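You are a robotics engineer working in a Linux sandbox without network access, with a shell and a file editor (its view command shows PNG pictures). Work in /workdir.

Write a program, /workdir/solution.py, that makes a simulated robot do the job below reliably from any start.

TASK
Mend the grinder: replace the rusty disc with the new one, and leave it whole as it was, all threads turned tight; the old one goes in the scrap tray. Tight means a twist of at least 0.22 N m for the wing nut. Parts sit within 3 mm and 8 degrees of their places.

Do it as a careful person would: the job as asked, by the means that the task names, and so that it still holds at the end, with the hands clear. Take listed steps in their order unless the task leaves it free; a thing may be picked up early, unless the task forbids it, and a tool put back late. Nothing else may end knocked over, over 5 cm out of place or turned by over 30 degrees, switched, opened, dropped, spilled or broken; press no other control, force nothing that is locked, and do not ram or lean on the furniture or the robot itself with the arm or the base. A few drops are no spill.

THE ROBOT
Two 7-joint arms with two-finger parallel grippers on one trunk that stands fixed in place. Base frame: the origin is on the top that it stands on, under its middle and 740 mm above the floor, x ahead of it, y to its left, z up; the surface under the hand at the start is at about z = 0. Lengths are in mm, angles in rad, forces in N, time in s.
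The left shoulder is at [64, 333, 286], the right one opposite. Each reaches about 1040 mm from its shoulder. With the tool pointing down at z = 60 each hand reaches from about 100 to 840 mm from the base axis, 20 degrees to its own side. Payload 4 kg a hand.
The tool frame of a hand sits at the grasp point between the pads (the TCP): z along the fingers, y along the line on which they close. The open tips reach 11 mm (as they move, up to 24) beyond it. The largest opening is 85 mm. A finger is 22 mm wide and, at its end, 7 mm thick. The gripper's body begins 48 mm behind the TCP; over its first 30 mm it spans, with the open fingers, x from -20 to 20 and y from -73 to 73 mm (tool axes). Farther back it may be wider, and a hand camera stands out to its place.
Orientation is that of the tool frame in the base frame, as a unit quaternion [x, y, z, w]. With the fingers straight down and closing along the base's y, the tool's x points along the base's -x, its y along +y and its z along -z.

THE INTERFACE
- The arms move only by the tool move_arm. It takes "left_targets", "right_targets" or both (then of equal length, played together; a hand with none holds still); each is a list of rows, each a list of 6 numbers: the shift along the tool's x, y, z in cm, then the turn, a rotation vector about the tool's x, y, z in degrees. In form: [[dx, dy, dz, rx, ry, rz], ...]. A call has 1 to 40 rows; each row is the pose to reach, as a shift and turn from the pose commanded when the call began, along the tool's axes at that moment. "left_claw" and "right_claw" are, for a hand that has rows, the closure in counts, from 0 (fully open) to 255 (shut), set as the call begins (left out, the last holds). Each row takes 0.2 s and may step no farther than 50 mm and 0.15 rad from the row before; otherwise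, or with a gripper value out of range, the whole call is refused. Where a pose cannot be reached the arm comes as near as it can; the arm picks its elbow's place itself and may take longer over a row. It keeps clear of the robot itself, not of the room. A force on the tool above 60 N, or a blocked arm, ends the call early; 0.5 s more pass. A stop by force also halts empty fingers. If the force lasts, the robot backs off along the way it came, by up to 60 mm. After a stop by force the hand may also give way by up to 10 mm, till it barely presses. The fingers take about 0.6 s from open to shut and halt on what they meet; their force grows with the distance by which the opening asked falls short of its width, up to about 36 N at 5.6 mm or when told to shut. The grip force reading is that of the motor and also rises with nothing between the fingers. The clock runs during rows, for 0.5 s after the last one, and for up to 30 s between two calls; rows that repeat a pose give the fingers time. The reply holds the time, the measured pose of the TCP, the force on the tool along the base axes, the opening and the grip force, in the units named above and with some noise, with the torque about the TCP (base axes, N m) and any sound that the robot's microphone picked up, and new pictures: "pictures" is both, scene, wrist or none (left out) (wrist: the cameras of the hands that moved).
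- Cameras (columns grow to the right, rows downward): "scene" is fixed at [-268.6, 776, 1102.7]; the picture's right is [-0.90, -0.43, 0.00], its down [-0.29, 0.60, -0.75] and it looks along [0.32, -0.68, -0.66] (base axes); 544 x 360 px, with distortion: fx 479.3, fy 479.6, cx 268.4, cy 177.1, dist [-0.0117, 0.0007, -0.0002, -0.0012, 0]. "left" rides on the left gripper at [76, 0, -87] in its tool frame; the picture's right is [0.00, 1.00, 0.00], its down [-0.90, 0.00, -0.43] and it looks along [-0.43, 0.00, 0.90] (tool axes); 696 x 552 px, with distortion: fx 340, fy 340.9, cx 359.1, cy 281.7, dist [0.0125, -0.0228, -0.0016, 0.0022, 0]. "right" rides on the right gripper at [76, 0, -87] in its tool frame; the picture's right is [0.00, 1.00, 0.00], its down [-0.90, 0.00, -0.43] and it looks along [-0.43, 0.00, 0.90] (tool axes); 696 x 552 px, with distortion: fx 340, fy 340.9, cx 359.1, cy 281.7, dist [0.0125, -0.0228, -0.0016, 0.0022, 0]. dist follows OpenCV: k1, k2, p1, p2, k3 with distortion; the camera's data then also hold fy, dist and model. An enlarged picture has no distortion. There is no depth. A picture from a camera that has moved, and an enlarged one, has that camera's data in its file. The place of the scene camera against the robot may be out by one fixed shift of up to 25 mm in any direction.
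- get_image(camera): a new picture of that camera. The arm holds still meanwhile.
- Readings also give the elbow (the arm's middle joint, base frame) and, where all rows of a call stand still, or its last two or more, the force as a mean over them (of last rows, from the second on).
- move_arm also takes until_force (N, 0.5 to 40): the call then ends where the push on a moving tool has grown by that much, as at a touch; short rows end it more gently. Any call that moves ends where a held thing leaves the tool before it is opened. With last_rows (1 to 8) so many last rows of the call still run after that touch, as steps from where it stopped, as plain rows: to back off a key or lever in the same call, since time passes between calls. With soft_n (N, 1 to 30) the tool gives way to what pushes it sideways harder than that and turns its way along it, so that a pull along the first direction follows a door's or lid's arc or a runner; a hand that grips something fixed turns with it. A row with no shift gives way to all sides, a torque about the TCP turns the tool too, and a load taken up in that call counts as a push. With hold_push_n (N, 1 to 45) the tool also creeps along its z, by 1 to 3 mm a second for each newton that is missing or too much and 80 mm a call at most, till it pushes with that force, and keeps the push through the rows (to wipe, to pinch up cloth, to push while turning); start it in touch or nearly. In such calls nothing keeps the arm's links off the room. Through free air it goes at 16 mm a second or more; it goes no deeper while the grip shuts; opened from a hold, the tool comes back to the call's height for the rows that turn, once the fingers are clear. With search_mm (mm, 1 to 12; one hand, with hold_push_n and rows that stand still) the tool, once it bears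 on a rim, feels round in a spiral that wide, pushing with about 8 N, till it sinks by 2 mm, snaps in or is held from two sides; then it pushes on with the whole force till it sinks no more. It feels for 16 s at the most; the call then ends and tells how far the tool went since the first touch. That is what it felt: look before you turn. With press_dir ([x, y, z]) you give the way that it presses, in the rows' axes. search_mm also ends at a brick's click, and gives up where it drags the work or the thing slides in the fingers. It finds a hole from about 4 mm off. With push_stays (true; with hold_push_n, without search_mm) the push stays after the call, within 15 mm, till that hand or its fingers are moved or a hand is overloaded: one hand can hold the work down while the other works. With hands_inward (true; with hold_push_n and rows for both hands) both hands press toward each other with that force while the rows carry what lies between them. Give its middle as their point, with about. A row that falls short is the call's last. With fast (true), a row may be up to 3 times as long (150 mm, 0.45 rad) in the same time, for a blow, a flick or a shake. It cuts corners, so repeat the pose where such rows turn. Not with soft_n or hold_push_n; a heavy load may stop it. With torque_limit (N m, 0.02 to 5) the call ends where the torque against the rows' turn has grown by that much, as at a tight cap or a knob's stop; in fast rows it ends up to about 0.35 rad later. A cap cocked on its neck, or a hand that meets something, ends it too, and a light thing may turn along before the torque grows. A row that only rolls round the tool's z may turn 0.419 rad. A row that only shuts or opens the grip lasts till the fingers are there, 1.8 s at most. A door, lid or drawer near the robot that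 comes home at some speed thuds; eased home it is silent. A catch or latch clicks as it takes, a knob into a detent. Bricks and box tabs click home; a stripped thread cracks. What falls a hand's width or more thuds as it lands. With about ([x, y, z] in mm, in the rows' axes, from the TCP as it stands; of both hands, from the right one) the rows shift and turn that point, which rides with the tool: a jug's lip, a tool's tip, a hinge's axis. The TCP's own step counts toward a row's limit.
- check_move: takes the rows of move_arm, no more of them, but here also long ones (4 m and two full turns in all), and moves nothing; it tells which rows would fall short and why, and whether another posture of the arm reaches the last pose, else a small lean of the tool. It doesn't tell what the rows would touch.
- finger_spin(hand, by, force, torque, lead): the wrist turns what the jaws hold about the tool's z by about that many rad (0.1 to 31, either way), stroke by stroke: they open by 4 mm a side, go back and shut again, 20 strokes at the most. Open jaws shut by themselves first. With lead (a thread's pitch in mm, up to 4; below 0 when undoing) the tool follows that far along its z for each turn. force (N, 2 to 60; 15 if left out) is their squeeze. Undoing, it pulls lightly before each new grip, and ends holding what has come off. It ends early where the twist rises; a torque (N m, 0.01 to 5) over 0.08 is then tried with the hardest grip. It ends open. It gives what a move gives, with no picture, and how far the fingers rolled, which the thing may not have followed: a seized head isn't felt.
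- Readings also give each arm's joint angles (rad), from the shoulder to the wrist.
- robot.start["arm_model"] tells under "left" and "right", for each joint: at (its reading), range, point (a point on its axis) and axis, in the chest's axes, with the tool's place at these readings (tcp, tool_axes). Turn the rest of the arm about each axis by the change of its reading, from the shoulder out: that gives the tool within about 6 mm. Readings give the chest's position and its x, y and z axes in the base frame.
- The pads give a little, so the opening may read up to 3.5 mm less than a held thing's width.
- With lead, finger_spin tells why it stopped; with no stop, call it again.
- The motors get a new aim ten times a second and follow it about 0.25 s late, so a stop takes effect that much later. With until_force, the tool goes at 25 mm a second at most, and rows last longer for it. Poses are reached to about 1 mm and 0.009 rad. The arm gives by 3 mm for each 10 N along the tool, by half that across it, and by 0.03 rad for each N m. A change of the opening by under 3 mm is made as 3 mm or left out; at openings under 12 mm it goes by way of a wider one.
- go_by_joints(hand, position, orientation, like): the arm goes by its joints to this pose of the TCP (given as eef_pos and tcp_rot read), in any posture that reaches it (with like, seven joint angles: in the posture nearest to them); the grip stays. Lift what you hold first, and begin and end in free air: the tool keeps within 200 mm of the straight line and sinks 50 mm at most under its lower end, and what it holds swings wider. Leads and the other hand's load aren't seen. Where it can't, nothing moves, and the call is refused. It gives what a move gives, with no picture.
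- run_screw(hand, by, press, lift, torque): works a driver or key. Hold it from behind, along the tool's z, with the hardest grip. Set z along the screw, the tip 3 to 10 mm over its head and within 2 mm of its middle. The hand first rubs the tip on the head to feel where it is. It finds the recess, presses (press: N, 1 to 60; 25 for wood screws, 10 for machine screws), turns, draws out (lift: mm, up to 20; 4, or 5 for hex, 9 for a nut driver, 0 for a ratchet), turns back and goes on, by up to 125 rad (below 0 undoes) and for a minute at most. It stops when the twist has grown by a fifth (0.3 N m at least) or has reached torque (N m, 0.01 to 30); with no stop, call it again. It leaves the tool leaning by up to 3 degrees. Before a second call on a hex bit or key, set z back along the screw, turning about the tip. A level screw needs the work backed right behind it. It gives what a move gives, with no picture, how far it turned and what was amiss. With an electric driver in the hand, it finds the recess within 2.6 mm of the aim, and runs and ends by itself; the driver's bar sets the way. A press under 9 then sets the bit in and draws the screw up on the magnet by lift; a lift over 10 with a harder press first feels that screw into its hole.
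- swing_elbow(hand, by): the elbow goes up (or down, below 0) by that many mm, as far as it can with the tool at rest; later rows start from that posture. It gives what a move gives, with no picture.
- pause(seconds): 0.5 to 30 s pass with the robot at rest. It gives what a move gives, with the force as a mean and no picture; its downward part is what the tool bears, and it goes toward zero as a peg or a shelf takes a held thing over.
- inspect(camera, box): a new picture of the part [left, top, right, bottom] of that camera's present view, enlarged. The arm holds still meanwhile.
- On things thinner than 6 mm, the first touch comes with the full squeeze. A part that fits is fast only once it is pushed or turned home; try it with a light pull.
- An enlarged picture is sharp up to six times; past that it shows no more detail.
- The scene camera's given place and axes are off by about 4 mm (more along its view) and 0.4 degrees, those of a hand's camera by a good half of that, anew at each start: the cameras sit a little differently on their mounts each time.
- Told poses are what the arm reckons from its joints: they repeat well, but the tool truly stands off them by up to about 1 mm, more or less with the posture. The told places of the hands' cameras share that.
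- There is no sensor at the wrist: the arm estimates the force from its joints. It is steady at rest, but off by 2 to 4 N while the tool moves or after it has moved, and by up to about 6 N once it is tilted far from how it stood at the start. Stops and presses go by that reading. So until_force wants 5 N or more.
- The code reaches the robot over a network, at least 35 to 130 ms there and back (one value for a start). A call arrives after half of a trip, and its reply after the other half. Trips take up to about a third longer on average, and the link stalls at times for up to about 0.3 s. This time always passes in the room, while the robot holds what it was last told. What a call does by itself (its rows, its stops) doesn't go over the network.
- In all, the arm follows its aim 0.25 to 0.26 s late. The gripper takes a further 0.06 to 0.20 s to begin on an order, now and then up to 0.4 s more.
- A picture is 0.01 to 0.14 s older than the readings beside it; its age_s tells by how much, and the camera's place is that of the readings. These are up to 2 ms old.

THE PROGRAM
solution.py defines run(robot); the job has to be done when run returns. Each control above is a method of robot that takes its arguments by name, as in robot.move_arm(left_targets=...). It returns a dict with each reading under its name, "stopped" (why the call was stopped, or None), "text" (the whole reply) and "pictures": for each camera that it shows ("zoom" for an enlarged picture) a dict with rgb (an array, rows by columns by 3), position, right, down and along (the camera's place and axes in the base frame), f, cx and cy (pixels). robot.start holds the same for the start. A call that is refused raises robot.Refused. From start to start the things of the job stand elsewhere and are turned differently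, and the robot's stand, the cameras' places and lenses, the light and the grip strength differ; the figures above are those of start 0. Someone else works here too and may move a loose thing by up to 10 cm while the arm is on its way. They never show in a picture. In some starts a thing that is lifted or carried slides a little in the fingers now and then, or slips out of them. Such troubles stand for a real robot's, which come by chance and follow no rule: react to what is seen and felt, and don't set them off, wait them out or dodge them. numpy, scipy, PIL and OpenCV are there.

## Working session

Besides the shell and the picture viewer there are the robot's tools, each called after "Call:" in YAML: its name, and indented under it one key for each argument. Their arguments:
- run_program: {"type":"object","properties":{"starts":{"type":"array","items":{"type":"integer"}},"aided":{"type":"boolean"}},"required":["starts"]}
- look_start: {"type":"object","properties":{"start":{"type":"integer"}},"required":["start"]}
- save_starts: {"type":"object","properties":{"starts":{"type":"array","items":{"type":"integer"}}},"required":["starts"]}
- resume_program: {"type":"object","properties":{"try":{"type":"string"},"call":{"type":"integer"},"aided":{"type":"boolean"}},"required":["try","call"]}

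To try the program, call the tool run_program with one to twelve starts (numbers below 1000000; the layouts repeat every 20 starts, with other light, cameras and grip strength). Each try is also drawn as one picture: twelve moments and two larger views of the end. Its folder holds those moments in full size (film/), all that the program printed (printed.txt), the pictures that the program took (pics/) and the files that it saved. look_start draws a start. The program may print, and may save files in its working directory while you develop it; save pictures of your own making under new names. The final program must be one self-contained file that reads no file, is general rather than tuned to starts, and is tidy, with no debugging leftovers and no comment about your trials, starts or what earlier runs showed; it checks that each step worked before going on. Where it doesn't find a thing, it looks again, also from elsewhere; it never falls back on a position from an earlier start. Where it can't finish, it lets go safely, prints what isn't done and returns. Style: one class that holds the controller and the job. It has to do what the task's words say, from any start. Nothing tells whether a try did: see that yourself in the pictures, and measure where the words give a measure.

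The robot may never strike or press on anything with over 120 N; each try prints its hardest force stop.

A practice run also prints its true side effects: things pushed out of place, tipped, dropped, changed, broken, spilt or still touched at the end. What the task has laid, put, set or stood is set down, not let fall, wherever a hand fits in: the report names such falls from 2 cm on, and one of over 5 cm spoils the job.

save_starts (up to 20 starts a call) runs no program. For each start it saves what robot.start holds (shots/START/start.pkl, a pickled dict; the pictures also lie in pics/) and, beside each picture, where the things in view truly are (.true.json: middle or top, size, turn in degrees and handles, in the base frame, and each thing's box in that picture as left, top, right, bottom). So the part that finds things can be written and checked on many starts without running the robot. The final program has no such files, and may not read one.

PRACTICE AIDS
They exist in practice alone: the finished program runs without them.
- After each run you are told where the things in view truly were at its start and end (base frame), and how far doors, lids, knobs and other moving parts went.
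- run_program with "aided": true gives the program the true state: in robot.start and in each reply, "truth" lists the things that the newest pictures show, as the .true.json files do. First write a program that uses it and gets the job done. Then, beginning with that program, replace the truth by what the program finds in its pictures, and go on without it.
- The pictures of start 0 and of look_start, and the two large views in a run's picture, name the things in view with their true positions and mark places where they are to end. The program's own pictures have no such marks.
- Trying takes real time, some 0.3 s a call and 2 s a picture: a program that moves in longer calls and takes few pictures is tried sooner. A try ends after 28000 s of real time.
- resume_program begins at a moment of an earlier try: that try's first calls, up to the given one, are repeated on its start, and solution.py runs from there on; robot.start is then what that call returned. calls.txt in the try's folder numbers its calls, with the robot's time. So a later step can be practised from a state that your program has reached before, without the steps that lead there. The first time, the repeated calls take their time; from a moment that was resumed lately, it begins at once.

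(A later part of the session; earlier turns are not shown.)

```bash
cd /workdir && sed -n 1,290p src/f_job.py
```

```text
    # ------------------------------------------------------------ taking and setting down

    def sunk(self, pose, opening):
        """How far the hand would have to rise from this pose to keep off the floors."""
        corners = np.vstack(hand_shape(opening)["bodies"])
        points = moved(pose, corners)
        return max(0.0, np.max(self.floor_level(points) + 0.4 + 0.07 * np.maximum(0, corners[:, 2]) - points[:, 2]))

    def landing(self, part, grasp, width):
        """(cost, pose at the origin) for the best way to leave a part that is held so on the bench.

        Hand and part share the lean between them; from a small lean the part rights itself.
        """
        wrist, heart = np.linalg.inv(grasp)[:3, 2], part["marks"][0][1].mean(axis=0)
        options = [(1000.0, None)]
        for axis in headings(0, bearing((0, 0), wrist) + 90):
            for roll in range(-180, 180, 5):
                pose = axis @ pose_at(roll=roll) @ axis.T
                if tilt_of(pose @ np.linalg.inv(grasp)) < MOST_LEAN:
                    pose = grounded(part["shape"], pose)
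                    hand = shifted(pose @ np.linalg.inv(grasp), x=FAR)
                    drop = max(self.sunk(hand, round(width + more)) for more in (0, LET_GO))
                    cost = (tilt_of(hand) ** 2 / 40 + (roll ** 2 / 15 if abs(roll) < 36 else 300 + abs(roll))
                            + 8 * drop + 2 * abs(moved(pose, heart)[2] - heart[2]))
                    if drop < 10:
                        options.append((cost, shifted(pose, z=drop)))
        return min(options, key=first_of)

    @staticmethod
    def gripped(hold, grasp):
        """How a part that lies so between the open fingers comes to lie once they shut."""
        x, y, z = moved(grasp, hold["point"])
        return pose_at(x, 0, z, roll=hold["skew"]) @ shifted(grasp, -x, -y, -z)

    def ways_to_hold(self, part, straight):
        """(cost, hand poses, hold, opening) for the straight or the other holds that there is room for."""
        ways, itself = [], [(part["shape"], part["pose"])]
        for hold in part["holds"]:
            width, ideal = hold["width"], part["pose"] @ hold["pose"]
            if hold["straight"] != straight or tilt_of(ideal) > MOST_LEAN:
                continue
            for opening in sorted({opening_for(width), round(width + 22), round(width + 12)}, reverse=True):
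                raised = max(self.sunk(ideal, round(width)), self.sunk(ideal, opening))
                pose = shifted(ideal, z=raised)
                along, across, height = moved(np.linalg.inv(pose) @ part["pose"], hold["point"])
                if (abs(along) > 9 or abs(across) > 4 or height + tip_reach(width) < 2.5
                        or gap_between(hand_shape(opening), pose, itself, 2) < 1):
                    continue
                poses = [backed(pose, by) for by in (0, 25, 50, HOVER)]
                poses += [shifted(poses[-1], z=by) for by in (40, 80)]
                room = self.room(hand_shape(opening), poses, part)
                if room > 2.5:
                    cost = tilt_of(pose) ** 2 / 40 + 8 * max(0, 12 - room) + 6 * raised
                    if not straight:
                        grasp = self.gripped(hold, np.linalg.inv(pose) @ part["pose"])
                        cost += 200 + self.landing(part, grasp, width)[0]
                    ways.append((cost, [poses[3], pose], hold, opening))
                    break
        return ways

    def approach(self, part, goal):
        """Bring the hand that lies best for the part and its goal near it. Returns the way to hold it."""
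        found, point = [], (goal @ part["holds"][0]["pose"])[:3, 3]
        for straight in (True, False):
            ways = self.ways_to_hold(part, straight)
            for hand in self.hands_for([part["pose"][:2, 3], goal[:2, 3]]):
                way = self.choose(hand, ways, limit=30)
                if way:
                    ends = [self.twisted(hand, point, twist) for twist in (-120, -60, 0, 60, 120)]
                    stranded = straight and not self.choose(hand, [(0.0, [backed(end, HOVER), end]) for end in ends])
                    found.append((way[0] + 250 * stranded, hand, way))
                    if found[-1][0] < min(map(first_of, ways)) + 100:
                        break
            if found:
                break
        else:
            raise RuntimeError(f"neither hand gets at the {part['name']}")
        _, self.hand, (_, poses, hold, opening) = min(found, key=first_of)
        self.make_room(self.hand, poses)
        self.travel(poses[0], opening)
        return poses[-1], hold

    def miss(self, part):
        """Give up on a step because a part is not as it should be; it has to be looked for."""
        part["lost"], part["mounted"], part["tight"] = True, False, False
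        raise RuntimeError(f"the {part['name']} is not where it should be")

    def pick(self, part, goal):
        """Close a hand on a part and lift it clear."""
        target, hold = self.approach(part, goal)
        before = part["pose"]
        if part["mounted"]:
            self.sight_grinder(before, part["radius"] + 10)
        elif not self.sight(part):
            self.miss(part)
        if apart(before, part["pose"]) > 2 or angle_between(before, part["pose"]) > 5:
            target, hold = self.approach(part, goal)
            before = part["pose"]
        self.settle(backed(part["pose"] @ np.linalg.inv(before) @ target, 30))
        shape, others = part["shape"], self.obstacles(part)
        view = self.close_up(moved(part["pose"], shape["points"]))
        part["pose"] = self.fit([view], shape, part["pose"], (1.5, 1.5, 0.2, 0.1, 0.1, 2), 3, others)
        if self.support([view], shape, part["pose"], others, 0.5) < 0.4:
            self.miss(part)
        target = part["pose"] @ np.linalg.inv(before) @ target
        self.settle(backed(target, 30))
        if self.feel(target, 10) > 3.5:
            self.miss(part)
        self.settle(target)
        self.close_on(part, hold["width"], 3 if hold["straight"] else 4 + abs(hold["skew"]) / 2)
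        self.held, part["mounted"], part["straight"] = part, False, hold["straight"]
        part["grasp"] = self.gripped(hold, np.linalg.inv(self.hand_pose()) @ part["pose"])
        if hold["straight"]:
            self.check_grasp((1.5, 1.0, 0.3, 0.2, 0.2, 3), 3)
        if self.feel(shifted(backed(self.aim[self.hand], 25), z=5), 22) > 5:
            self.feel(target, 10)
            self.miss(self.lose())
        if tilt_of(target) > 10:
            self.back_off(HOVER - 25)

    def take(self, part, goal):
        """Get a part into a straight hold, by way of the bench if it lies badly."""
        for _ in range(4):
            self.pick(part, goal)
            if part["straight"]:
                return
            self.lay_aside()
        raise RuntimeError(f"the {part['name']} does not stand up")

    def close_on(self, part, width, slack=3.0):
        self.grip(SHUT)
        if not -4.5 < self.opening() - width < slack:
            self.miss(part)

    def holding_at(self, pose):
        """The hand pose that puts the held part at this pose."""
        return pose @ np.linalg.inv(self.held["grasp"])

    def line_up(self, pose):
        """The same, with the grasp measured anew; the part must not have swung far in the fingers."""
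        self.check_grasp()
        if tilt_of(np.linalg.inv(self.aim[self.hand]) @ self.holding_at(pose)) > 20:
            raise RuntimeError(f"the {self.held['name']} has turned in the fingers")
        return self.holding_at(pose)

    def sink(self, level, force):
        """Lower the held part till something bears it. True if its foot then is at this level."""
        self.lower(self.held_pose()[2, 3] - level + 4, force)
        if self.held_pose()[2, 3] > level + 2:
            self.check_grasp()
        return self.held_pose()[2, 3] <= level + 2

    def release(self, pose):
        """Open where the held part comes to rest, at about this pose, and draw the hand back."""
        self.held["pose"], self.held = pose, None
        width = self.opening()
        self.grip(width + LET_GO)
        self.back_off(40)
        self.go(backed(self.aim[self.hand], HOVER - 40), opening_for(width))

    def set_down(self, pose):
        """Lower the held part onto a floor, let go once that bears it and see that it stays."""
        part = self.held
        self.feel(self.line_up(shifted(pose, z=12)), 14)
        if not (self.sink(pose[2, 3], 6) or self.sink(pose[2, 3], 9)):
            self.shunned.append(pose[:2, 3])
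            raise RuntimeError(f"something is in the way of the {part['name']}")
        self.release(pose_at(*pose[:2, 3], self.floor_level(pose[None, :3, 3])[0], yaw_of(pose)))
        if not self.sight(part):
            self.miss(part)

    def free_points(self, part):
        """Well spaced points of the bare bench for a part to wait at, with their costs."""
        points = self.ground[::2, ::2][self.margins[::2, ::2] > 100]
        points = points[(points[:, 0] > 100) & (self.highest(self.covered, points, 30) == 0)
                        & (np.linalg.norm(points - self.base[self.hand], axis=1) < 700)]
        for point, distance in ([(self.posts[0], 200), (self.grinder["pose"][:2, 3], 165)]
                                + [(base, 250) for base in self.base.values()] + [(bad, 50) for bad in self.shunned]):
            points = points[np.linalg.norm(points - point, axis=1) > distance]
        goal = (self.tray if part is self.rusty else self.grinder)["pose"][:2, 3]
        costs = (0.7 * np.linalg.norm(points - goal, axis=1) + 0.3 * np.linalg.norm(points - self.aim[self.hand][:2, 3], axis=1)
                 + 3 * np.maximum(0, np.linalg.norm(points - self.base[self.hand], axis=1) - 580)
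                 + np.maximum(0, self.highest(self.clutter, points, 120) - 70))
        for thing in (self.tray, *self.parts):
            if thing is not part and not thing["mounted"] and not thing["lost"]:
                gap = np.linalg.norm(points - thing["pose"][:2, 3], axis=1) - thing["radius"] - part["radius"]
                costs += 2 * np.maximum(0, 70 - gap)
        while len(points):
            point = points[costs.argmin()]
            yield costs.min(), point
            far = np.linalg.norm(points - point, axis=1) > 45
            points, costs = points[far], costs[far]

    def free_places(self, part):
        """(cost, hand poses, part pose) for the ways to leave the held part on the bench."""
        rest = self.landing(part, part["grasp"], self.opening())[1]
        if rest is None:
            raise RuntimeError(f"the {part['name']} does not lie well in the fingers")
        grip, shape = self.holding_at(rest), hand_shape(round(self.opening() + LET_GO))
        leaning = max(tilt_of(rest), tilt_of(grip)) > 12
        options, places = [], 0
        for cost, point in self.free_points(part):
            before = len(options)
            for twist in range(-135, 136, 30 if leaning else 45):
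                pose = pose_at(*point, 0, yaw_of(self.twisted(self.hand, (*point, 0), twist)) - yaw_of(grip)) @ rest
                end = self.holding_at(pose)
                if self.highest(self.covered, moved(pose, part["shape"]["points"][::40]), 15).any():
                    continue
                room = min(self.room(part["shape"], [pose]), self.room(shape, [end, backed(end, HOVER)]))
                if room > 12:
                    lookout = pose_at(*end[:2, 3], end[2, 3] + HOVER + 40 * leaning, yaw_of(end))
                    options.append((cost + 6 * (30 - room), [lookout, backed(end, HOVER), end], pose))
            places += len(options) > before
            if places > 5 + 6 * leaning:
                break
        return options

    def lay_aside(self):
        """Leave the held part on a free spot of the bench, upright if the hold allows it."""
        part = self.held
        for _ in range(6):
            self.check_grasp()
            option = self.choose(self.hand, self.free_places(part), limit=30)
            if option is None:
                break
            _, (lookout, hover, _), pose = option
            self.travel(lookout)
            spot = (moved(pose, part["shape"]["points"][::40])[:, None] + ring(12, 0, sides=6)) * [1, 1, 0]
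            bare, shown = self.shows(self.look(), "wood", spot)
            if np.sum(shown & ~bare) <= 0.05 * shown.sum():
                self.travel(hover)
                return self.set_down(pose)
            self.shunned.append(pose[:2, 3])
        raise RuntimeError(f"there is no free spot for the {part['name']}")

    # ------------------------------------------------------------ fitting

    def bring_over_seat(self, options, top):
        """Carry the held part to just over what it has to slide onto, all measured anew.

        options are (cost, the part's pose on the grinder, further hand poses to be in reach).
        """
        part = self.held
        choices = []
        for cost, seat, further in options:
            end = self.holding_at(self.grinder["pose"] @ seat)
            peek = moved(pose_at(yaw=yaw_of(end)), part["peek"])
            choices.append((cost, [shifted(end, *peek), shifted(end, z=part["peek"][2]), end, *further], seat))
        choice = self.choose(self.hand, choices)
        if choice is None:
            raise RuntimeError(f"this hand cannot fit the {part['name']}")
        _, (peek, *_), seat = choice
        self.travel(peek)
        self.sight_grinder(self.seat_of(part), max(45, part["radius"] + 35))
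        pose = self.grinder["pose"] @ seat
        self.go(self.line_up(shifted(pose, z=part["peek"][2])))
        over = shifted(pose, z=top + 8 - seat[2, 3])
        self.settle(self.holding_at(over))
        if not self.check_grasp() or tilt_of(part["grasp"]) > 10:
            raise RuntimeError(f"the {part['name']} does not lie well in the fingers")
        self.settle(self.holding_at(over))
        return pose

    def slide_on(self, level, force):
        """Lower the held part to this level, feeling for the opening if it stands on a rim."""
        if not (self.sink(level, force) or self.sink(level, force + 4)):
            self.play([self.aim[self.hand]] * 5, hold_push_n=10, search_mm=4)
            if not self.sink(level, force):
                raise RuntimeError(f"the {self.held['name']} does not go down onto its seat")

    def mount_part(self, part):
        """Put the new disc on the shaft or the bridge on the studs."""
        self.take(part, self.seat_of(part))
        options = [(150.0 * (part is self.bridge and turn > 0), part["seat"] @ pose_at(yaw=turn), [])
                   for turn in range(0, 360, part["period"])]
        pose = self.bring_over_seat(options, STUD_TOP if part is self.bridge else SHAFT_TOP)
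        self.slide_on(pose[2, 3], 12)
        part["mounted"] = True
        self.release(pose)
        if not self.seated(part):
            self.miss(part)

    def seated(self, part):
        """Whether the working hand sees the disc or the bridge sit in its place."""
        view = self.sight_grinder(self.seat_of(part), part["radius"] + 35)
        seat = self.seat_of(part)
        pose = self.fit([view], part["shape"], seat, (0.7, 0.7, 3, 2, 2, 3), 4)
        return (self.support([view], part["shape"], pose, slack=0.5) > 0.45 and tilt_of(pose) < 3
                and np.linalg.norm(pose[:3, 3] - seat[:3, 3]) < 2.5)
```

```bash
cd /workdir && sed -n 290,540p src/f_job.py; cat dev/inject.py; cat dev/story.sh
```

```text
    # ------------------------------------------------------------ the wing nuts

    def stroke_ranges(self, hand, nut):
        """(cost, poses, first yaw) for the half turns in which a hand could work this nut."""
        point = self.seat_of(nut)[:3, 3] + [0, 0, NUT_GRIP]
        options = []
        for spare, middles in ((30, (0, -25, 25, -50, 50)), (0, (0, -40, 40, -75, 75))):
            for middle in middles:
                start = self.twisted(hand, point, middle - 90 - spare)
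                poses = [backed(start, HOVER), start, *self.rolled(start, 180 + 2 * spare)]
                options.append((abs(middle) + 100 * (not spare), poses, yaw_of(start) + spare))
        return options

    def come_to_nut(self, nut):
        """Set the open fingers round a nut on its stud. Returns the yaw where the strokes' range begins."""
        for hand in self.hands_for([self.seat_of(nut)[:2, 3]]):
            option = self.choose(hand, self.stroke_ranges(hand, nut))
            if option:
                break
        else:
            raise RuntimeError(f"neither hand can turn the {nut['name']}")
        self.hand, first = hand, option[2]

        def grip(height):
            return pose_at(*nut["pose"][:2, 3], nut["pose"][2, 3] + NUT_GRIP + height,
                           first + (yaw_of(nut["pose"]) - first) % 180)

        for height in (HOVER, 35):
            self.travel(grip(height), AJAR)
            if not self.sight_nut(nut):
                self.miss(nut)
        self.travel(grip(35))
        if self.feel(grip(0), 10) > 3.5:
            raise RuntimeError(f"the fingers met something over the {nut['name']}")
        return first

    def regrip(self, nut, angle):
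        """Open, roll the hand by this angle round the nut and shut it again."""
        aim = self.aim[self.hand]
        start = pose_at(*nut["pose"][:2, 3], nut["pose"][2, 3] + NUT_GRIP, yaw_of(aim))
        self.follow([aim] * 4 + glide(aim, start) + self.rolled(start, angle), AJAR)
        self.close_on(nut, NUT_WIDTH)

    def comes_off(self):
        """Try with a light pull whether the thread has let go of the gripped nut."""
        before = self.hand_pose()[2, 3]
        self.rise(3.5, step=2)
        if self.hand_pose()[2, 3] > before + 1.5:
            return True
        self.rise(-3.5)
        return False

    def unscrew(self, nut):
        """Turn a nut off its stud; it ends in the hand."""
        first, nut["tight"] = self.come_to_nut(nut), False
        self.regrip(nut, 0)
        for stroke in range(23):
            if nut["pose"][2, 3] > STUD_TOP - 5 and self.comes_off():
                self.held, nut["mounted"], nut["straight"] = nut, False, True
                nut["grasp"] = pose_at(z=-NUT_GRIP - 0.5)
                return self.rise(25, step=6)
            if stroke:
                self.regrip(nut, -180)
            angle = 90 - wrapped(yaw_of(self.aim[self.hand]) - first - 90)
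            self.follow(self.rolled(self.aim[self.hand], angle))
            nut["pose"] = shifted(nut["pose"] @ pose_at(yaw=angle), z=PITCH * angle / 360)
        raise RuntimeError(f"the {nut['name']} does not come off")

    def start_nut(self, nut):
        """Set a nut on its stud and turn it till the thread holds it. Returns the strokes' first yaw."""
        self.take(nut, self.seat_of(nut))
        options = []
        for cost, _, first in self.stroke_ranges(self.hand, nut):
            seat = nut["seat"] @ pose_at(yaw=first + 180 + yaw_of(nut["grasp"]) - yaw_of(self.grinder["pose"]))
            options.append((cost, seat, self.rolled(self.holding_at(self.grinder["pose"] @ seat), -200)))
        pose = self.bring_over_seat(options, STUD_TOP)
        first = yaw_of(self.aim[self.hand]) - 180
        self.slide_on(STUD_TOP - 3.7, 6)
        start = self.aim[self.hand]
        stop = self.play([shifted(swung(start, pose[:2, 3], -180 * share), z=-1.2 * share)
                          for share in np.arange(1, 24) / 23], torque_limit=0.6)
        if self.comes_off():
            raise RuntimeError(f"the {nut['name']} did not take the thread")
        nut["pose"] = pose_at(*pose[:2, 3], STUD_TOP - 3.5, yaw_of(self.held_pose()))
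        nut["mounted"], self.held = True, None
        if stop:
            raise RuntimeError(f"the {nut['name']} turns too hard")
        return first

    def fasten(self, nut):
        """Run a nut down its stud and turn it tight."""
        first = self.come_to_nut(nut) if nut["mounted"] else self.start_nut(nut)
        for _ in range(24):
            left = wrapped(yaw_of(self.aim[self.hand]) - first - 90) + 90
            self.regrip(nut, 180 if left < 30 else 0)
            left += 180 * (left < 30)
            stop = self.play(self.rolled(self.aim[self.hand], -left), torque_limit=0.5)
            angle = left - wrapped(yaw_of(self.aim[self.hand]) - first - 90) - 90
            nut["pose"] = pose_at(*nut["pose"][:2, 3], max(NUT_Z, nut["pose"][2, 3] - PITCH * angle / 360),
                                  yaw_of(self.aim[self.hand]))
            if stop and self.tighten(left - angle + 25):
                break
        else:
            raise RuntimeError(f"the {nut['name']} does not get tight")
        self.rise(50)
        if not self.sight_nut(nut):
            self.miss(nut)
        if nut["pose"][2, 3] > NUT_Z + 2.5:
            self.unscrew(nut)
            raise RuntimeError(f"the {nut['name']} was stuck before its seat")
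        nut["tight"] = True

    def tighten(self, room):
        """Turn on in small steps. True if the twist, felt as the fingers let go, was enough."""
        def torque():
            return self.state[f"{self.hand}_torque"][2]

        for _ in range(int(room // 7)):
            self.play(self.rolled(self.aim[self.hand], -7) * 2)
            if torque() > 0.8:
                break
        loaded = torque()
        self.grip(AJAR)
        return loaded - torque() > 0.5

    # ------------------------------------------------------------ the job

    def take_off(self, part):
        """Take a part off the grinder, or from where it is in the way, and lay it aside."""
        if part["mounted"] and part["kind"] == "nut":
            self.unscrew(part)
        else:
            self.pick(part, levelled(part["pose"]))
        self.lay_aside()

    def in_tray(self, part):
        points = moved(np.linalg.inv(self.tray["pose"]) @ part["pose"], part["marks"][0][1])
        return not part["lost"] and bool(np.all(np.abs(points) < (84, 74, 45)))

    def scrap(self, disc):
        """Set the old disc down in the middle of the tray."""
        self.take(disc, self.tray["pose"])
        for _ in range(4):
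            before = self.tray["pose"]
            options = []
            for twist in range(-150, 151, 30):
                yaw = yaw_of(self.twisted(self.hand, before[:3, 3], twist) @ disc["grasp"])
                end = self.holding_at(pose_at(*before[:2, 3], TRAY_FLOOR, yaw))
                options.append((0.0, [end @ pose_at(x=45, z=HOVER), backed(end, HOVER), end], yaw))
            option = self.choose(self.hand, options)
            if option is None:
                raise RuntimeError("this hand does not reach the tray")
            self.travel(option[1][0])
            if not self.sight(self.tray):
                self.search(self.tray)
            elif apart(before, self.tray["pose"]) < 25:
                pose = pose_at(*self.tray["pose"][:2, 3], TRAY_FLOOR, option[2])
                self.go(backed(self.holding_at(pose), HOVER))
                self.set_down(pose)
                if self.in_tray(disc):
                    return
                break
        raise RuntimeError("the rusty disc is not in the tray")

    def find(self, part):
        """Look for a part that is not where it should be; it may have dropped onto its own seat."""
        self.search(part)
        seat, pose = self.seat_of(part), part["pose"]
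        above, askew = (STUD_TOP - NUT_Z, 10) if part["kind"] == "nut" else (2.5, 4)
        if apart(pose, seat) < 3.5 and tilt_of(pose) < askew and -3 < pose[2, 3] - seat[2, 3] < above:
            part["mounted"] = True
            self.place_grinder(self.grinder["pose"])

    def withdraw(self):
        """Draw the working hand back from its work, opening it unless it carries a part."""
        if self.hand:
            if not self.held:
                self.play([self.aim[self.hand]], min(OPEN, self.opening() + LET_GO))
            if self.aim[self.hand][2, 3] < 240:
                self.feel(backed(self.aim[self.hand], 60), 22)

    def free_hand(self):
        self.withdraw()
        if self.held:
            self.lay_aside()

    def let_go(self):
        """End with the hands clear; what cannot be laid aside is lowered till something bears it."""
        with contextlib.suppress(RuntimeError, self.robot.Refused):
            self.free_hand()
        with contextlib.suppress(RuntimeError, self.robot.Refused):
            if self.held:
                self.lower(self.held_pose()[2, 3] + 20, 9)
                self.lose()
                self.withdraw()

    def work_left(self):
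        """The steps, as (words, method, part), that the present state of the parts still calls for."""
        steps = [("scrap", self.scrap, self.rusty)] * (not self.in_tray(self.rusty))
        steps += [("fit", self.mount_part, part) for part in (self.new, self.bridge) if not part["mounted"]]
        return steps + [("tighten", self.fasten, nut) for nut in self.nuts if not nut["tight"]]

    def next_step(self):
        """What is missing comes first, then what lies in the way, then opening the grinder, then the rest."""
        for part in self.parts:
            if part["lost"]:
                return self.find, part
        strays = [part for part in self.parts if not part["mounted"] and (
            topmost(part["shape"], part["pose"]) > 62 or self.in_tray(part) and part is not self.rusty)]
        handy = [part for part in strays if self.ways_to_hold(part, True) or self.ways_to_hold(part, False)]
        steps = [step[1:] for step in self.work_left()]
        if len(handy) < len(strays) or not self.new["mounted"]:
            steps[:0] = [(self.take_off, part) for part in (*self.nuts, self.bridge) if part["mounted"]]
        return next(((self.take_off, part) for part in handy if part is not steps[0][1]), steps[0])

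    def attempt(self, step, *arguments):
        """Do a step. After a mishap it says what went wrong, frees the hand and returns False."""
        try:
            if self.held:
                self.free_hand()
            step(*arguments)
            return True
        except (RuntimeError, self.robot.Refused) as trouble:
            print(f"Trouble: {trouble}.")
        with contextlib.suppress(RuntimeError, self.robot.Refused):
            self.free_hand()
        return False

    def run(self):
        left = ["find the things, and so the whole job"]
        try:
            if self.attempt(self.survey) or self.attempt(self.survey):
                for _ in range(MOST_STEPS):
                    left = [f"{words} the {part['name']}" for words, _, part in self.work_left()]
                    if not left:
                        break
                    self.attempt(*self.next_step())
        except LookupError as trouble:
            print(f"Trouble: {trouble}.")
        self.let_go()
        print(f"Not done: {'; '.join(left)}." if left else "The grinder is mended.")


def run(robot):
    GrinderMender(robot).run()


# ---- experiment: let parts slip at random points of their way
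class Slippery(Traced):
    armed = True
    def follow(self, poses, opening=None, hand=None):
        part = self.held
        if not part: self.armed = True
        if part and self.armed and len(poses) > 3 and hand in (None, self.hand) and np.linalg.norm(poses[-1][:3, 3] - self.aim[self.hand][:3, 3]) > 50 and part["straight"]:
            self.armed = False
            key = part["name"]
            if self.rng.random() < CHANCE[part["kind"]] and self.drops.get(key, 0) < 2:
                self.drops[key] = self.drops.get(key, 0) + 1
                n = int(self.rng.integers(1, len(poses)))
                super().follow(poses[:n])
                log("INJECT", key, six(self.held_pose()), "in grinder", six(np.linalg.inv(self.grinder["pose"]) @ self.held_pose()))
                print("drop", key, np.round(self.held_pose()[:3, 3]).astype(int).tolist(), "t", self.robot.clock)
                self.play([self.aim[self.hand]] * 4, self.opening() + 8)
                self.play([self.aim[self.hand]], SHUT)
        return super().follow(poses, opening, hand)

CHANCE = {"nut": 0.5, "bridge": 0.6, "disc": 0.6}
def run(robot):
    t = time.time()
    m = Slippery(Spy(robot))
    m.rng = np.random.default_rng(int(abs(robot.start["left_eef_pos"][0] * 1000 + robot.start["right_eef_pos"][1] * 77)) % 100000)
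    m.drops = {}
    try:
        m.run()
    except Exception:
        log(traceback.format_exc()); print(traceback.format_exc()[-700:])
    print("t", m.robot.clock, "calls", m.robot.n, "real", round(time.time() - t))
#!/bin/bash
# story.sh RUN from to : high-level lines between call numbers
awk -v a=$2 -v b=$3 '{ if (match($0,/#[0-9]+/)) n=substr($0,RSTART+1,RLENGTH-1)+0; if (n>=a && n<=b) print }' /workdir/runs/$1/log.txt | grep -v "^      truth" | if [ -n "$4" ]; then grep -E "$4"; else cat; fi | sed -E 's/ F\[([^]]*)\]/ F\1/; s/\{.(left|right)_claw.: ([0-9]+)\}/c\2/; s/ j7 \S+//; s/ Tz\S+//; s/(first|second) wing nut/nut/; s/^ +/ /; s/\{.until_force.: ([0-9]+)\}/uf\1/' | if [ -z "$EL" ]; then sed -E 's/ el\[[^]]*\]//'; else cat; fi | cut -c1-${5:-150}
```

```bash
cd /workdir && ls runs | tail -12; cat runs/020_start67/printed.txt | uniq -c | head -40; cat runs/020_start66/printed.txt | uniq -c | head -50; cat dev/trace.py
```

```text
018_start55
018_start56
018_start57
018_start58
018_start59
018_start60
018_start63
018_start64
018_start65
019_start54
020_start66
020_start67
      1 Trouble: the first wing nut slipped out of the fingers.
      1 drop bridge [441, -263, 84] t 431.8
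      1 Trouble: the bridge slipped out of the fingers.
      1 drop rusty disc [106, 58, 133] t 485.8
      1 Trouble: the rusty disc slipped out of the fingers.
     38 Trouble: neither hand gets at the rusty disc.
      1 Not done: scrap the rusty disc; fit the new disc; fit the bridge; tighten the first wing nut; tighten the second wing nut.
      1 t 557.2 calls 275 real 659
      1 drop second wing nut [272, 5, 192] t 378.8
      1 Trouble: the second wing nut slipped out of the fingers.
      1 drop first wing nut [329, -182, 157] t 615.2
      1 Trouble: the first wing nut slipped out of the fingers.
      4 Trouble: the first wing nut is not where it should be.
      1 drop first wing nut [336, -166, 166] t 913.5
      2 Trouble: the first wing nut slipped out of the fingers.
      1 Trouble: the second wing nut is not where it should be.
      1 Trouble: the arm did not get through (stopped in row 20 (left hand): the arm was blocked (upper arm on something outside); the commanded pose is now the measured one).
      1 Trouble: the arm did not get through (stopped in row 19 (left hand): the arm was blocked (upper arm on something outside); the commanded pose is now the measured one).
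      1 Trouble: the arm did not get through (stopped in row 9 (left hand): the arm was blocked (upper arm on something outside); the commanded pose is now the measured one).
      2 Trouble: the arm did not get through (stopped in row 8 (left hand): the arm was blocked (upper arm on something outside); the commanded pose is now the measured one).
      1 Trouble: the arm did not get through (stopped in row 8 (left hand): the arm was blocked; the commanded pose is now the measured one).
      1 Trouble: the second wing nut slipped out of the fingers.
      1 drop second wing nut [242, -10, 191] t 1614.7
      1 Trouble: the second wing nut slipped out of the fingers.
      2 Trouble: the second wing nut is not where it should be.
      2 Trouble: the second wing nut slipped out of the fingers.
      1 The grinder is mended.
      1 t 2426.8 calls 1330 real 2958


# ======================= development trace (not part of the final program) =======================
import pickle, time, traceback, os
np.set_printoptions(precision=1, suppress=True, linewidth=250)
LOG = open("log.txt", "w")
def six(T):
    e = Rotation.from_matrix(T[:3, :3]).as_euler("xyz", degrees=True)
    return "(%.1f %.1f %.1f | r%.1f p%.1f y%.1f)" % (*T[:3, 3], *e)
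def log(*a):
    print(*a, file=LOG, flush=True)

class Spy:
    def __init__(s, robot):
        s.r = robot; s.start = robot.start; s.Refused = robot.Refused; s.n = 0; s.truth = {}; s.clock = 0
    def __getattr__(s, name):
        f = getattr(s.r, name)
        def call(**k):
            s.n += 1
            try:
                r = f(**k)
            except s.Refused as e:
                log("   REFUSED", name, e); raise
            s.clock = r.get("clock", s.clock)
            if r.get("pictures") and r.get("truth") is not None:
                s.truth = r["truth"]
            if name == "check_move":
                if "every row is in reach" not in r["text"]:
                    log(f"   #{s.n} check", list(k)[0], len(list(k.values())[0]), r["text"][:260].replace("\n", " "))
            elif name in ("get_image", "inspect"):
                s.pic = list(r["pictures"].values())[0]
            else:
                h = "left" if "left_targets" in k or k.get("hand") == "left" else "right"
                extra = [l for l in r["text"].split("\n") if not l.startswith(("left_", "right_", "clock", "chest")) and "joints allow" not in l]
                T = pose_at(*r[h + "_eef_pos"]); T[:3, :3] = Rotation.from_quat(r[h + "_tcp_rot"]).as_matrix()
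                opts = {a: b for a, b in k.items() if not a.endswith("targets")}
                log(f"   #{s.n} t{r['clock']} {h[0]} {len(k.get(h + '_targets', []))} {opts or ''} {six(T @ FLIP)} F{r[h + '_wrist_force']} Tz{r[h + '_torque'][2]} o{r[h + '_opening']} j7 {r[h + '_joint angles'][6]:.2f} el{np.round(r[h + '_elbow']).astype(int).tolist()}", " / ".join(extra)[:330])
            return r
        return call

class Traced(GrinderMender):
    count = 0
    def dump(self, tag, view, things):
        im = np.clip(view["rgb"][..., ::-1], 0, 255).astype(np.uint8).copy()
        for i, (sh, po) in enumerate(things):
            idx = self.outline(view, sh, po, [t for j, t in enumerate(things) if j != i])
            for q in self.project(view, moved(po, sh["points"][idx]))[0]:
                cv2.circle(im, (int(q[0] * 16), int(q[1] * 16)), 14, [(0, 255, 0), (255, 0, 255), (0, 255, 255)][i % 3], -1, cv2.LINE_AA, 4)
        cv2.imwrite(f"v{self.robot.n:04d}_{tag}.jpg", im, [cv2.IMWRITE_JPEG_QUALITY, 80])
    def make_view(self, picture, hand=None):
        view = super().make_view(picture, hand)
        pickle.dump((picture, hand, self.state and {k: v for k, v in self.state.items() if k not in ("pictures", "arm_model")}, self.mount, self.correction), open(f"p{self.robot.n:04d}.pkl", "wb")) if SAVE else None
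        self.view = view
        return view
    def support(self, views, shape, pose, others=(), slack=0.35):
        value = super().support(views, shape, pose, others, slack)
        if slack == 0.5:
            self.count += 1
            log(f"      #{self.robot.n} support {value:.2f} at {six(pose)}")
            self.dump(str(self.count), views[0], [(shape, pose)])
        return value
    def spot(self, view, part, *a, **k):
        q, p = super().spot(view, part, *a, **k)[:2]
        log(f"      #{self.robot.n} spot {part['name']} {q:.2f}", six(p) if p is not None else None)
        return q, p
    def truth_line(self):
        return "; ".join(f"{t['name']} {t['centre']} y{t['yaw']} t{t['tilt']} {t['foot_top_z']}" for t in self.robot.truth if "centre" in t)

def wrap(name):
    def method(self, *a, **k):
        log(f"{name} t{self.robot.clock} #{self.robot.n}", *[x["name"] if isinstance(x, dict) and "name" in x else six(x) if isinstance(x, np.ndarray) and x.shape == (4, 4) else "" for x in a])
        try:
            r = getattr(GrinderMender, name)(self, *a, **k)
        except RuntimeError as e:
            log(f"!! {name}: {e}"); raise
        except (KeyError, IndexError):
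            log("!! BUG", traceback.format_exc()); print("BUG"); raise
        if name.startswith(("sight", "survey", "seated", "search")) and self.robot.truth:
            log("      truth", self.truth_line())
        if name == "survey":
            log("      found", [(t["name"], six(t["pose"])) for t in (self.grinder, self.new, self.tray)])
            log("      mounts", {h: six(m) for h, m in self.mount.items()})
            pickle.dump((self.clutter, self.margins, self.covered), open("map.pkl", "wb"))
        if name == "check_grasp":
            log("      held at", r, six(self.held_pose()), "grasp", six(self.held["grasp"]))
        if name == "approach":
            log("      hold", six(r[0]), r[1]["width"], r[1]["straight"])
        return r
    setattr(Traced, name, method)
for name in TRACED:
    if hasattr(GrinderMender, name): wrap(name)

def run(robot):
    t = time.time()
    m = Traced(Spy(robot))
    try:
        m.run()
    except Exception:
        log(traceback.format_exc()); print(traceback.format_exc()[-700:])
    print("t", m.robot.clock, "calls", m.robot.n, "real", round(time.time() - t))
```

```bash
cd /workdir && grep -n "INJECT\|approach\|neither" runs/020_start67/log.txt | head -20; ls runs/020_start67 runs/020_start67/film
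```

```text
212:approach t409.3 #163 bridge (218.0 -64.8 130.0 | r0.0 p0.0 y-45.2)
239:INJECT bridge (440.6 -263.0 84.0 | r0.4 p0.3 y-3.3) in grinder (297.4 17.6 84.0 | r0.4 p0.3 y41.7)
264:approach t465.9 #200 rusty disc (90.3 122.9 -0.6 | r-0.2 p0.3 y137.1)
285:INJECT rusty disc (106.0 58.0 133.1 | r0.4 p0.4 y-34.5) in grinder (-167.8 7.1 133.1 | r0.4 p0.4 y10.6)
315:approach t514.4 #236 rusty disc (90.3 122.9 -0.6 | r-0.2 p0.3 y137.1)
316:!! approach: neither hand gets at the rusty disc
317:!! pick: neither hand gets at the rusty disc
318:!! take: neither hand gets at the rusty disc
319:!! scrap: neither hand gets at the rusty disc
325:approach t517.6 #237 rusty disc (90.3 122.9 -0.6 | r-0.2 p0.3 y137.1)
326:!! approach: neither hand gets at the rusty disc
327:!! pick: neither hand gets at the rusty disc
328:!! take: neither hand gets at the rusty disc
329:!! scrap: neither hand gets at the rusty disc
335:approach t518.6 #238 rusty disc (90.3 122.9 -0.6 | r-0.2 p0.3 y137.1)
336:!! approach: neither hand gets at the rusty disc
337:!! pick: neither hand gets at the rusty disc
338:!! take: neither hand gets at the rusty disc
339:!! scrap: neither hand gets at the rusty disc
345:approach t519.7 #239 rusty disc (90.3 122.9 -0.6 | r-0.2 p0.3 y137.1)
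runs/020_start67:
calls.txt
film
film.png
log.txt
map.pkl
pics
printed.txt
solution.py
v0021_1.jpg
v0021_2.jpg
v0023_3.jpg
v0023_4.jpg
v0075_5.jpg
v0091_6.jpg
v0096_7.jpg
v0096_8.jpg
v0098_10.jpg
v0098_9.jpg
v0150_11.jpg
v0157_12.jpg
v0163_13.jpg
v0167_14.jpg
v0171_15.jpg
v0180_16.jpg
v0182_17.jpg
v0200_18.jpg
v0204_19.jpg
v0208_20.jpg
v0215_21.jpg
v0234_22.jpg
v0236_23.jpg
v0236_24.jpg
v0236_25.jpg
v0236_26.jpg
v0236_27.jpg

runs/020_start67/film:
00_0s.png
01_32s.png
02_60s.png
03_82s.png
04_105s.png
05_142s.png
06_180s.png
07_236s.png
08_304s.png
09_377s.png
10_470s.png
11_557s.png
```

```bash
cd /workdir && dev/story.sh 020_start67 214 238 "" 170 | head -60; python3 - <<'E'
import cv2,numpy as np
a=cv2.imread('runs/020_start67/v0236_23.jpg'); b=cv2.imread('runs/020_start67/film/11_557s.png')
print(a.shape,b.shape)
b=cv2.resize(b,(int(b.shape[1]*a.shape[0]/b.shape[0]),a.shape[0]))
cv2.imwrite('/tmp/x.png',np.hstack([a,b]))
E
```

```text
 #214 t480.1 r 1 c255 (219.7 -64.3 139.5 | r-0.1 p-0.2 y-105.3) F-2.0, 1.7, 1.6 o30.1 
check_grasp t480.1 #214  
 #215 support 0.90 at (-0.7 0.2 -39.9 | r0.3 p0.2 y60.9)
 held at True (220.0 -63.8 99.6 | r0.0 p0.2 y-44.3) grasp (-0.7 0.2 -39.9 | r0.3 p0.2 y60.9)
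 #216 t483.8 r 15 uf22 (219.5 -64.6 169.6 | r-0.3 p-0.2 y-105.3) F-2.3, -0.2, -3.2 o30.1 
 #218 t485.8 r 7  (105.8 57.1 173.0 | r-0.1 p0.2 y-95.4) F-0.7, 0.0, -4.8 o30.1 
INJECT rusty disc (106.0 58.0 133.1 | r0.4 p0.4 y-34.5) in grinder (-167.8 7.1 133.1 | r0.4 p0.4 y10.6)
 #219 t487.3 r 4 c141 (106.3 57.2 173.1 | r0.0 p-0.2 y-95.5) F-0.7, 0.6, -0.7 o38.3 heard: thud
 #220 t488.5 r 1 c255 (106.3 57.2 173.0 | r0.0 p-0.2 y-95.5) F-0.6, 0.6, -0.7 o0.0 
!! scrap: the rusty disc slipped out of the fingers
withdraw t488.5 #220
 #221 t489.6 r 1 c213 (106.3 57.2 173.0 | r0.0 p-0.2 y-95.4) F-0.6, 0.7, -0.7 o14.0 
 #222 t495.0 r 24 uf22 (106.3 56.7 232.8 | r0.0 p-0.2 y-95.4) F-2.1, 0.9, 0.6 o14.0 
find t495.0 #222 rusty disc
search t495.0 #222 rusty disc
 #224 t499.4 r 19 c0 (211.4 119.3 380.1 | r0.0 p-0.1 y131.8) F-1.3, 0.5, 0.5 o85.1 
 #227 t503.5 r 17 c0 (211.9 119.1 380.1 | r-0.2 p-0.1 y-108.3) F-1.5, 0.0, -1.2 o85.1 
 #230 t507.7 r 17 c0 (211.7 119.6 379.9 | r0.1 p0.3 y11.7) F-0.6, 2.4, -0.5 o85.1 
 #231 spot rusty disc 0.51 (112.6 43.0 32.3 | r-180.0 p0.1 y-1.3)
 #231 spot rusty disc 0.46 (114.7 33.7 32.7 | r179.9 p0.1 y-2.2)
 #231 spot rusty disc 0.53 (118.2 39.6 32.2 | r180.0 p0.0 y-1.2)
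eye_on t507.7 #231 rusty disc (118.2 39.6 32.2 | r180.0 p0.0 y-1.2)
 #233 t514.4 r 22 c0 (119.2 38.7 255.3 | r-0.3 p-0.3 y-149.8) F-1.6, 0.3, 1.4 o85.1 
sight t514.4 #233 rusty disc
 #234 support 0.65 at (114.9 39.1 32.7 | r-180.0 p-0.0 y-14.9)
 #235 spot rusty disc 0.39 (115.5 39.0 3.4 | r-0.0 p0.0 y1.6)
 #236 support 0.56 at (115.7 38.8 3.2 | r-0.1 p-0.0 y28.7)
 #236 support 0.57 at (115.7 38.8 3.1 | r-0.1 p0.0 y28.5)
 #236 support 0.56 at (115.6 38.8 3.2 | r0.1 p-0.0 y-151.0)
 #236 support 0.64 at (115.1 39.0 32.9 | r-180.0 p-0.0 y-78.7)
 #236 support 0.64 at (115.1 39.0 33.0 | r180.0 p0.0 y102.2)
scrap t514.4 #236 rusty disc
take t514.4 #236 rusty disc (90.3 122.9 -0.6 | r-0.2 p0.3 y137.1)
pick t514.4 #236 rusty disc (90.3 122.9 -0.6 | r-0.2 p0.3 y137.1)
approach t514.4 #236 rusty disc (90.3 122.9 -0.6 | r-0.2 p0.3 y137.1)
!! approach: neither hand gets at the rusty disc
!! pick: neither hand gets at the rusty disc
!! take: neither hand gets at the rusty disc
!! scrap: neither hand gets at the rusty disc
withdraw t514.4 #236
 #237 t517.6 r 1 c0 (119.3 38.8 255.2 | r-0.2 p-0.3 y-149.7) F-1.5, 0.2, 1.2 o85.1 
scrap t517.6 #237 rusty disc
take t517.6 #237 rusty disc (90.3 122.9 -0.6 | r-0.2 p0.3 y137.1)
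pick t517.6 #237 rusty disc (90.3 122.9 -0.6 | r-0.2 p0.3 y137.1)
approach t517.6 #237 rusty disc (90.3 122.9 -0.6 | r-0.2 p0.3 y137.1)
!! approach: neither hand gets at the rusty disc
!! pick: neither hand gets at the rusty disc
!! take: neither hand gets at the rusty disc
!! scrap: neither hand gets at the rusty disc
withdraw t517.6 #237
 #238 t518.6 r 1 c0 (119.3 38.8 255.2 | r-0.2 p-0.3 y-149.7) F-1.5, 0.3, 1.3 o85.1 
scrap t518.6 #238 rusty disc
take t518.6 #238 rusty disc (90.3 122.9 -0.6 | r-0.2 p0.3 y137.1)
pick t518.6 #238 rusty disc (90.3 122.9 -0.6 | r-0.2 p0.3 y137.1)
approach t518.6 #238 rusty disc (90.3 122.9 -0.6 | r-0.2 p0.3 y137.1)
!! approach: neither hand gets at the rusty disc
!! pick: neither hand gets at the rusty disc
!! take: neither hand gets at the rusty disc
!! scrap: neither hand gets at the rusty disc
withdraw t518.6 #238
(549, 696, 3) (400, 640, 3)
```

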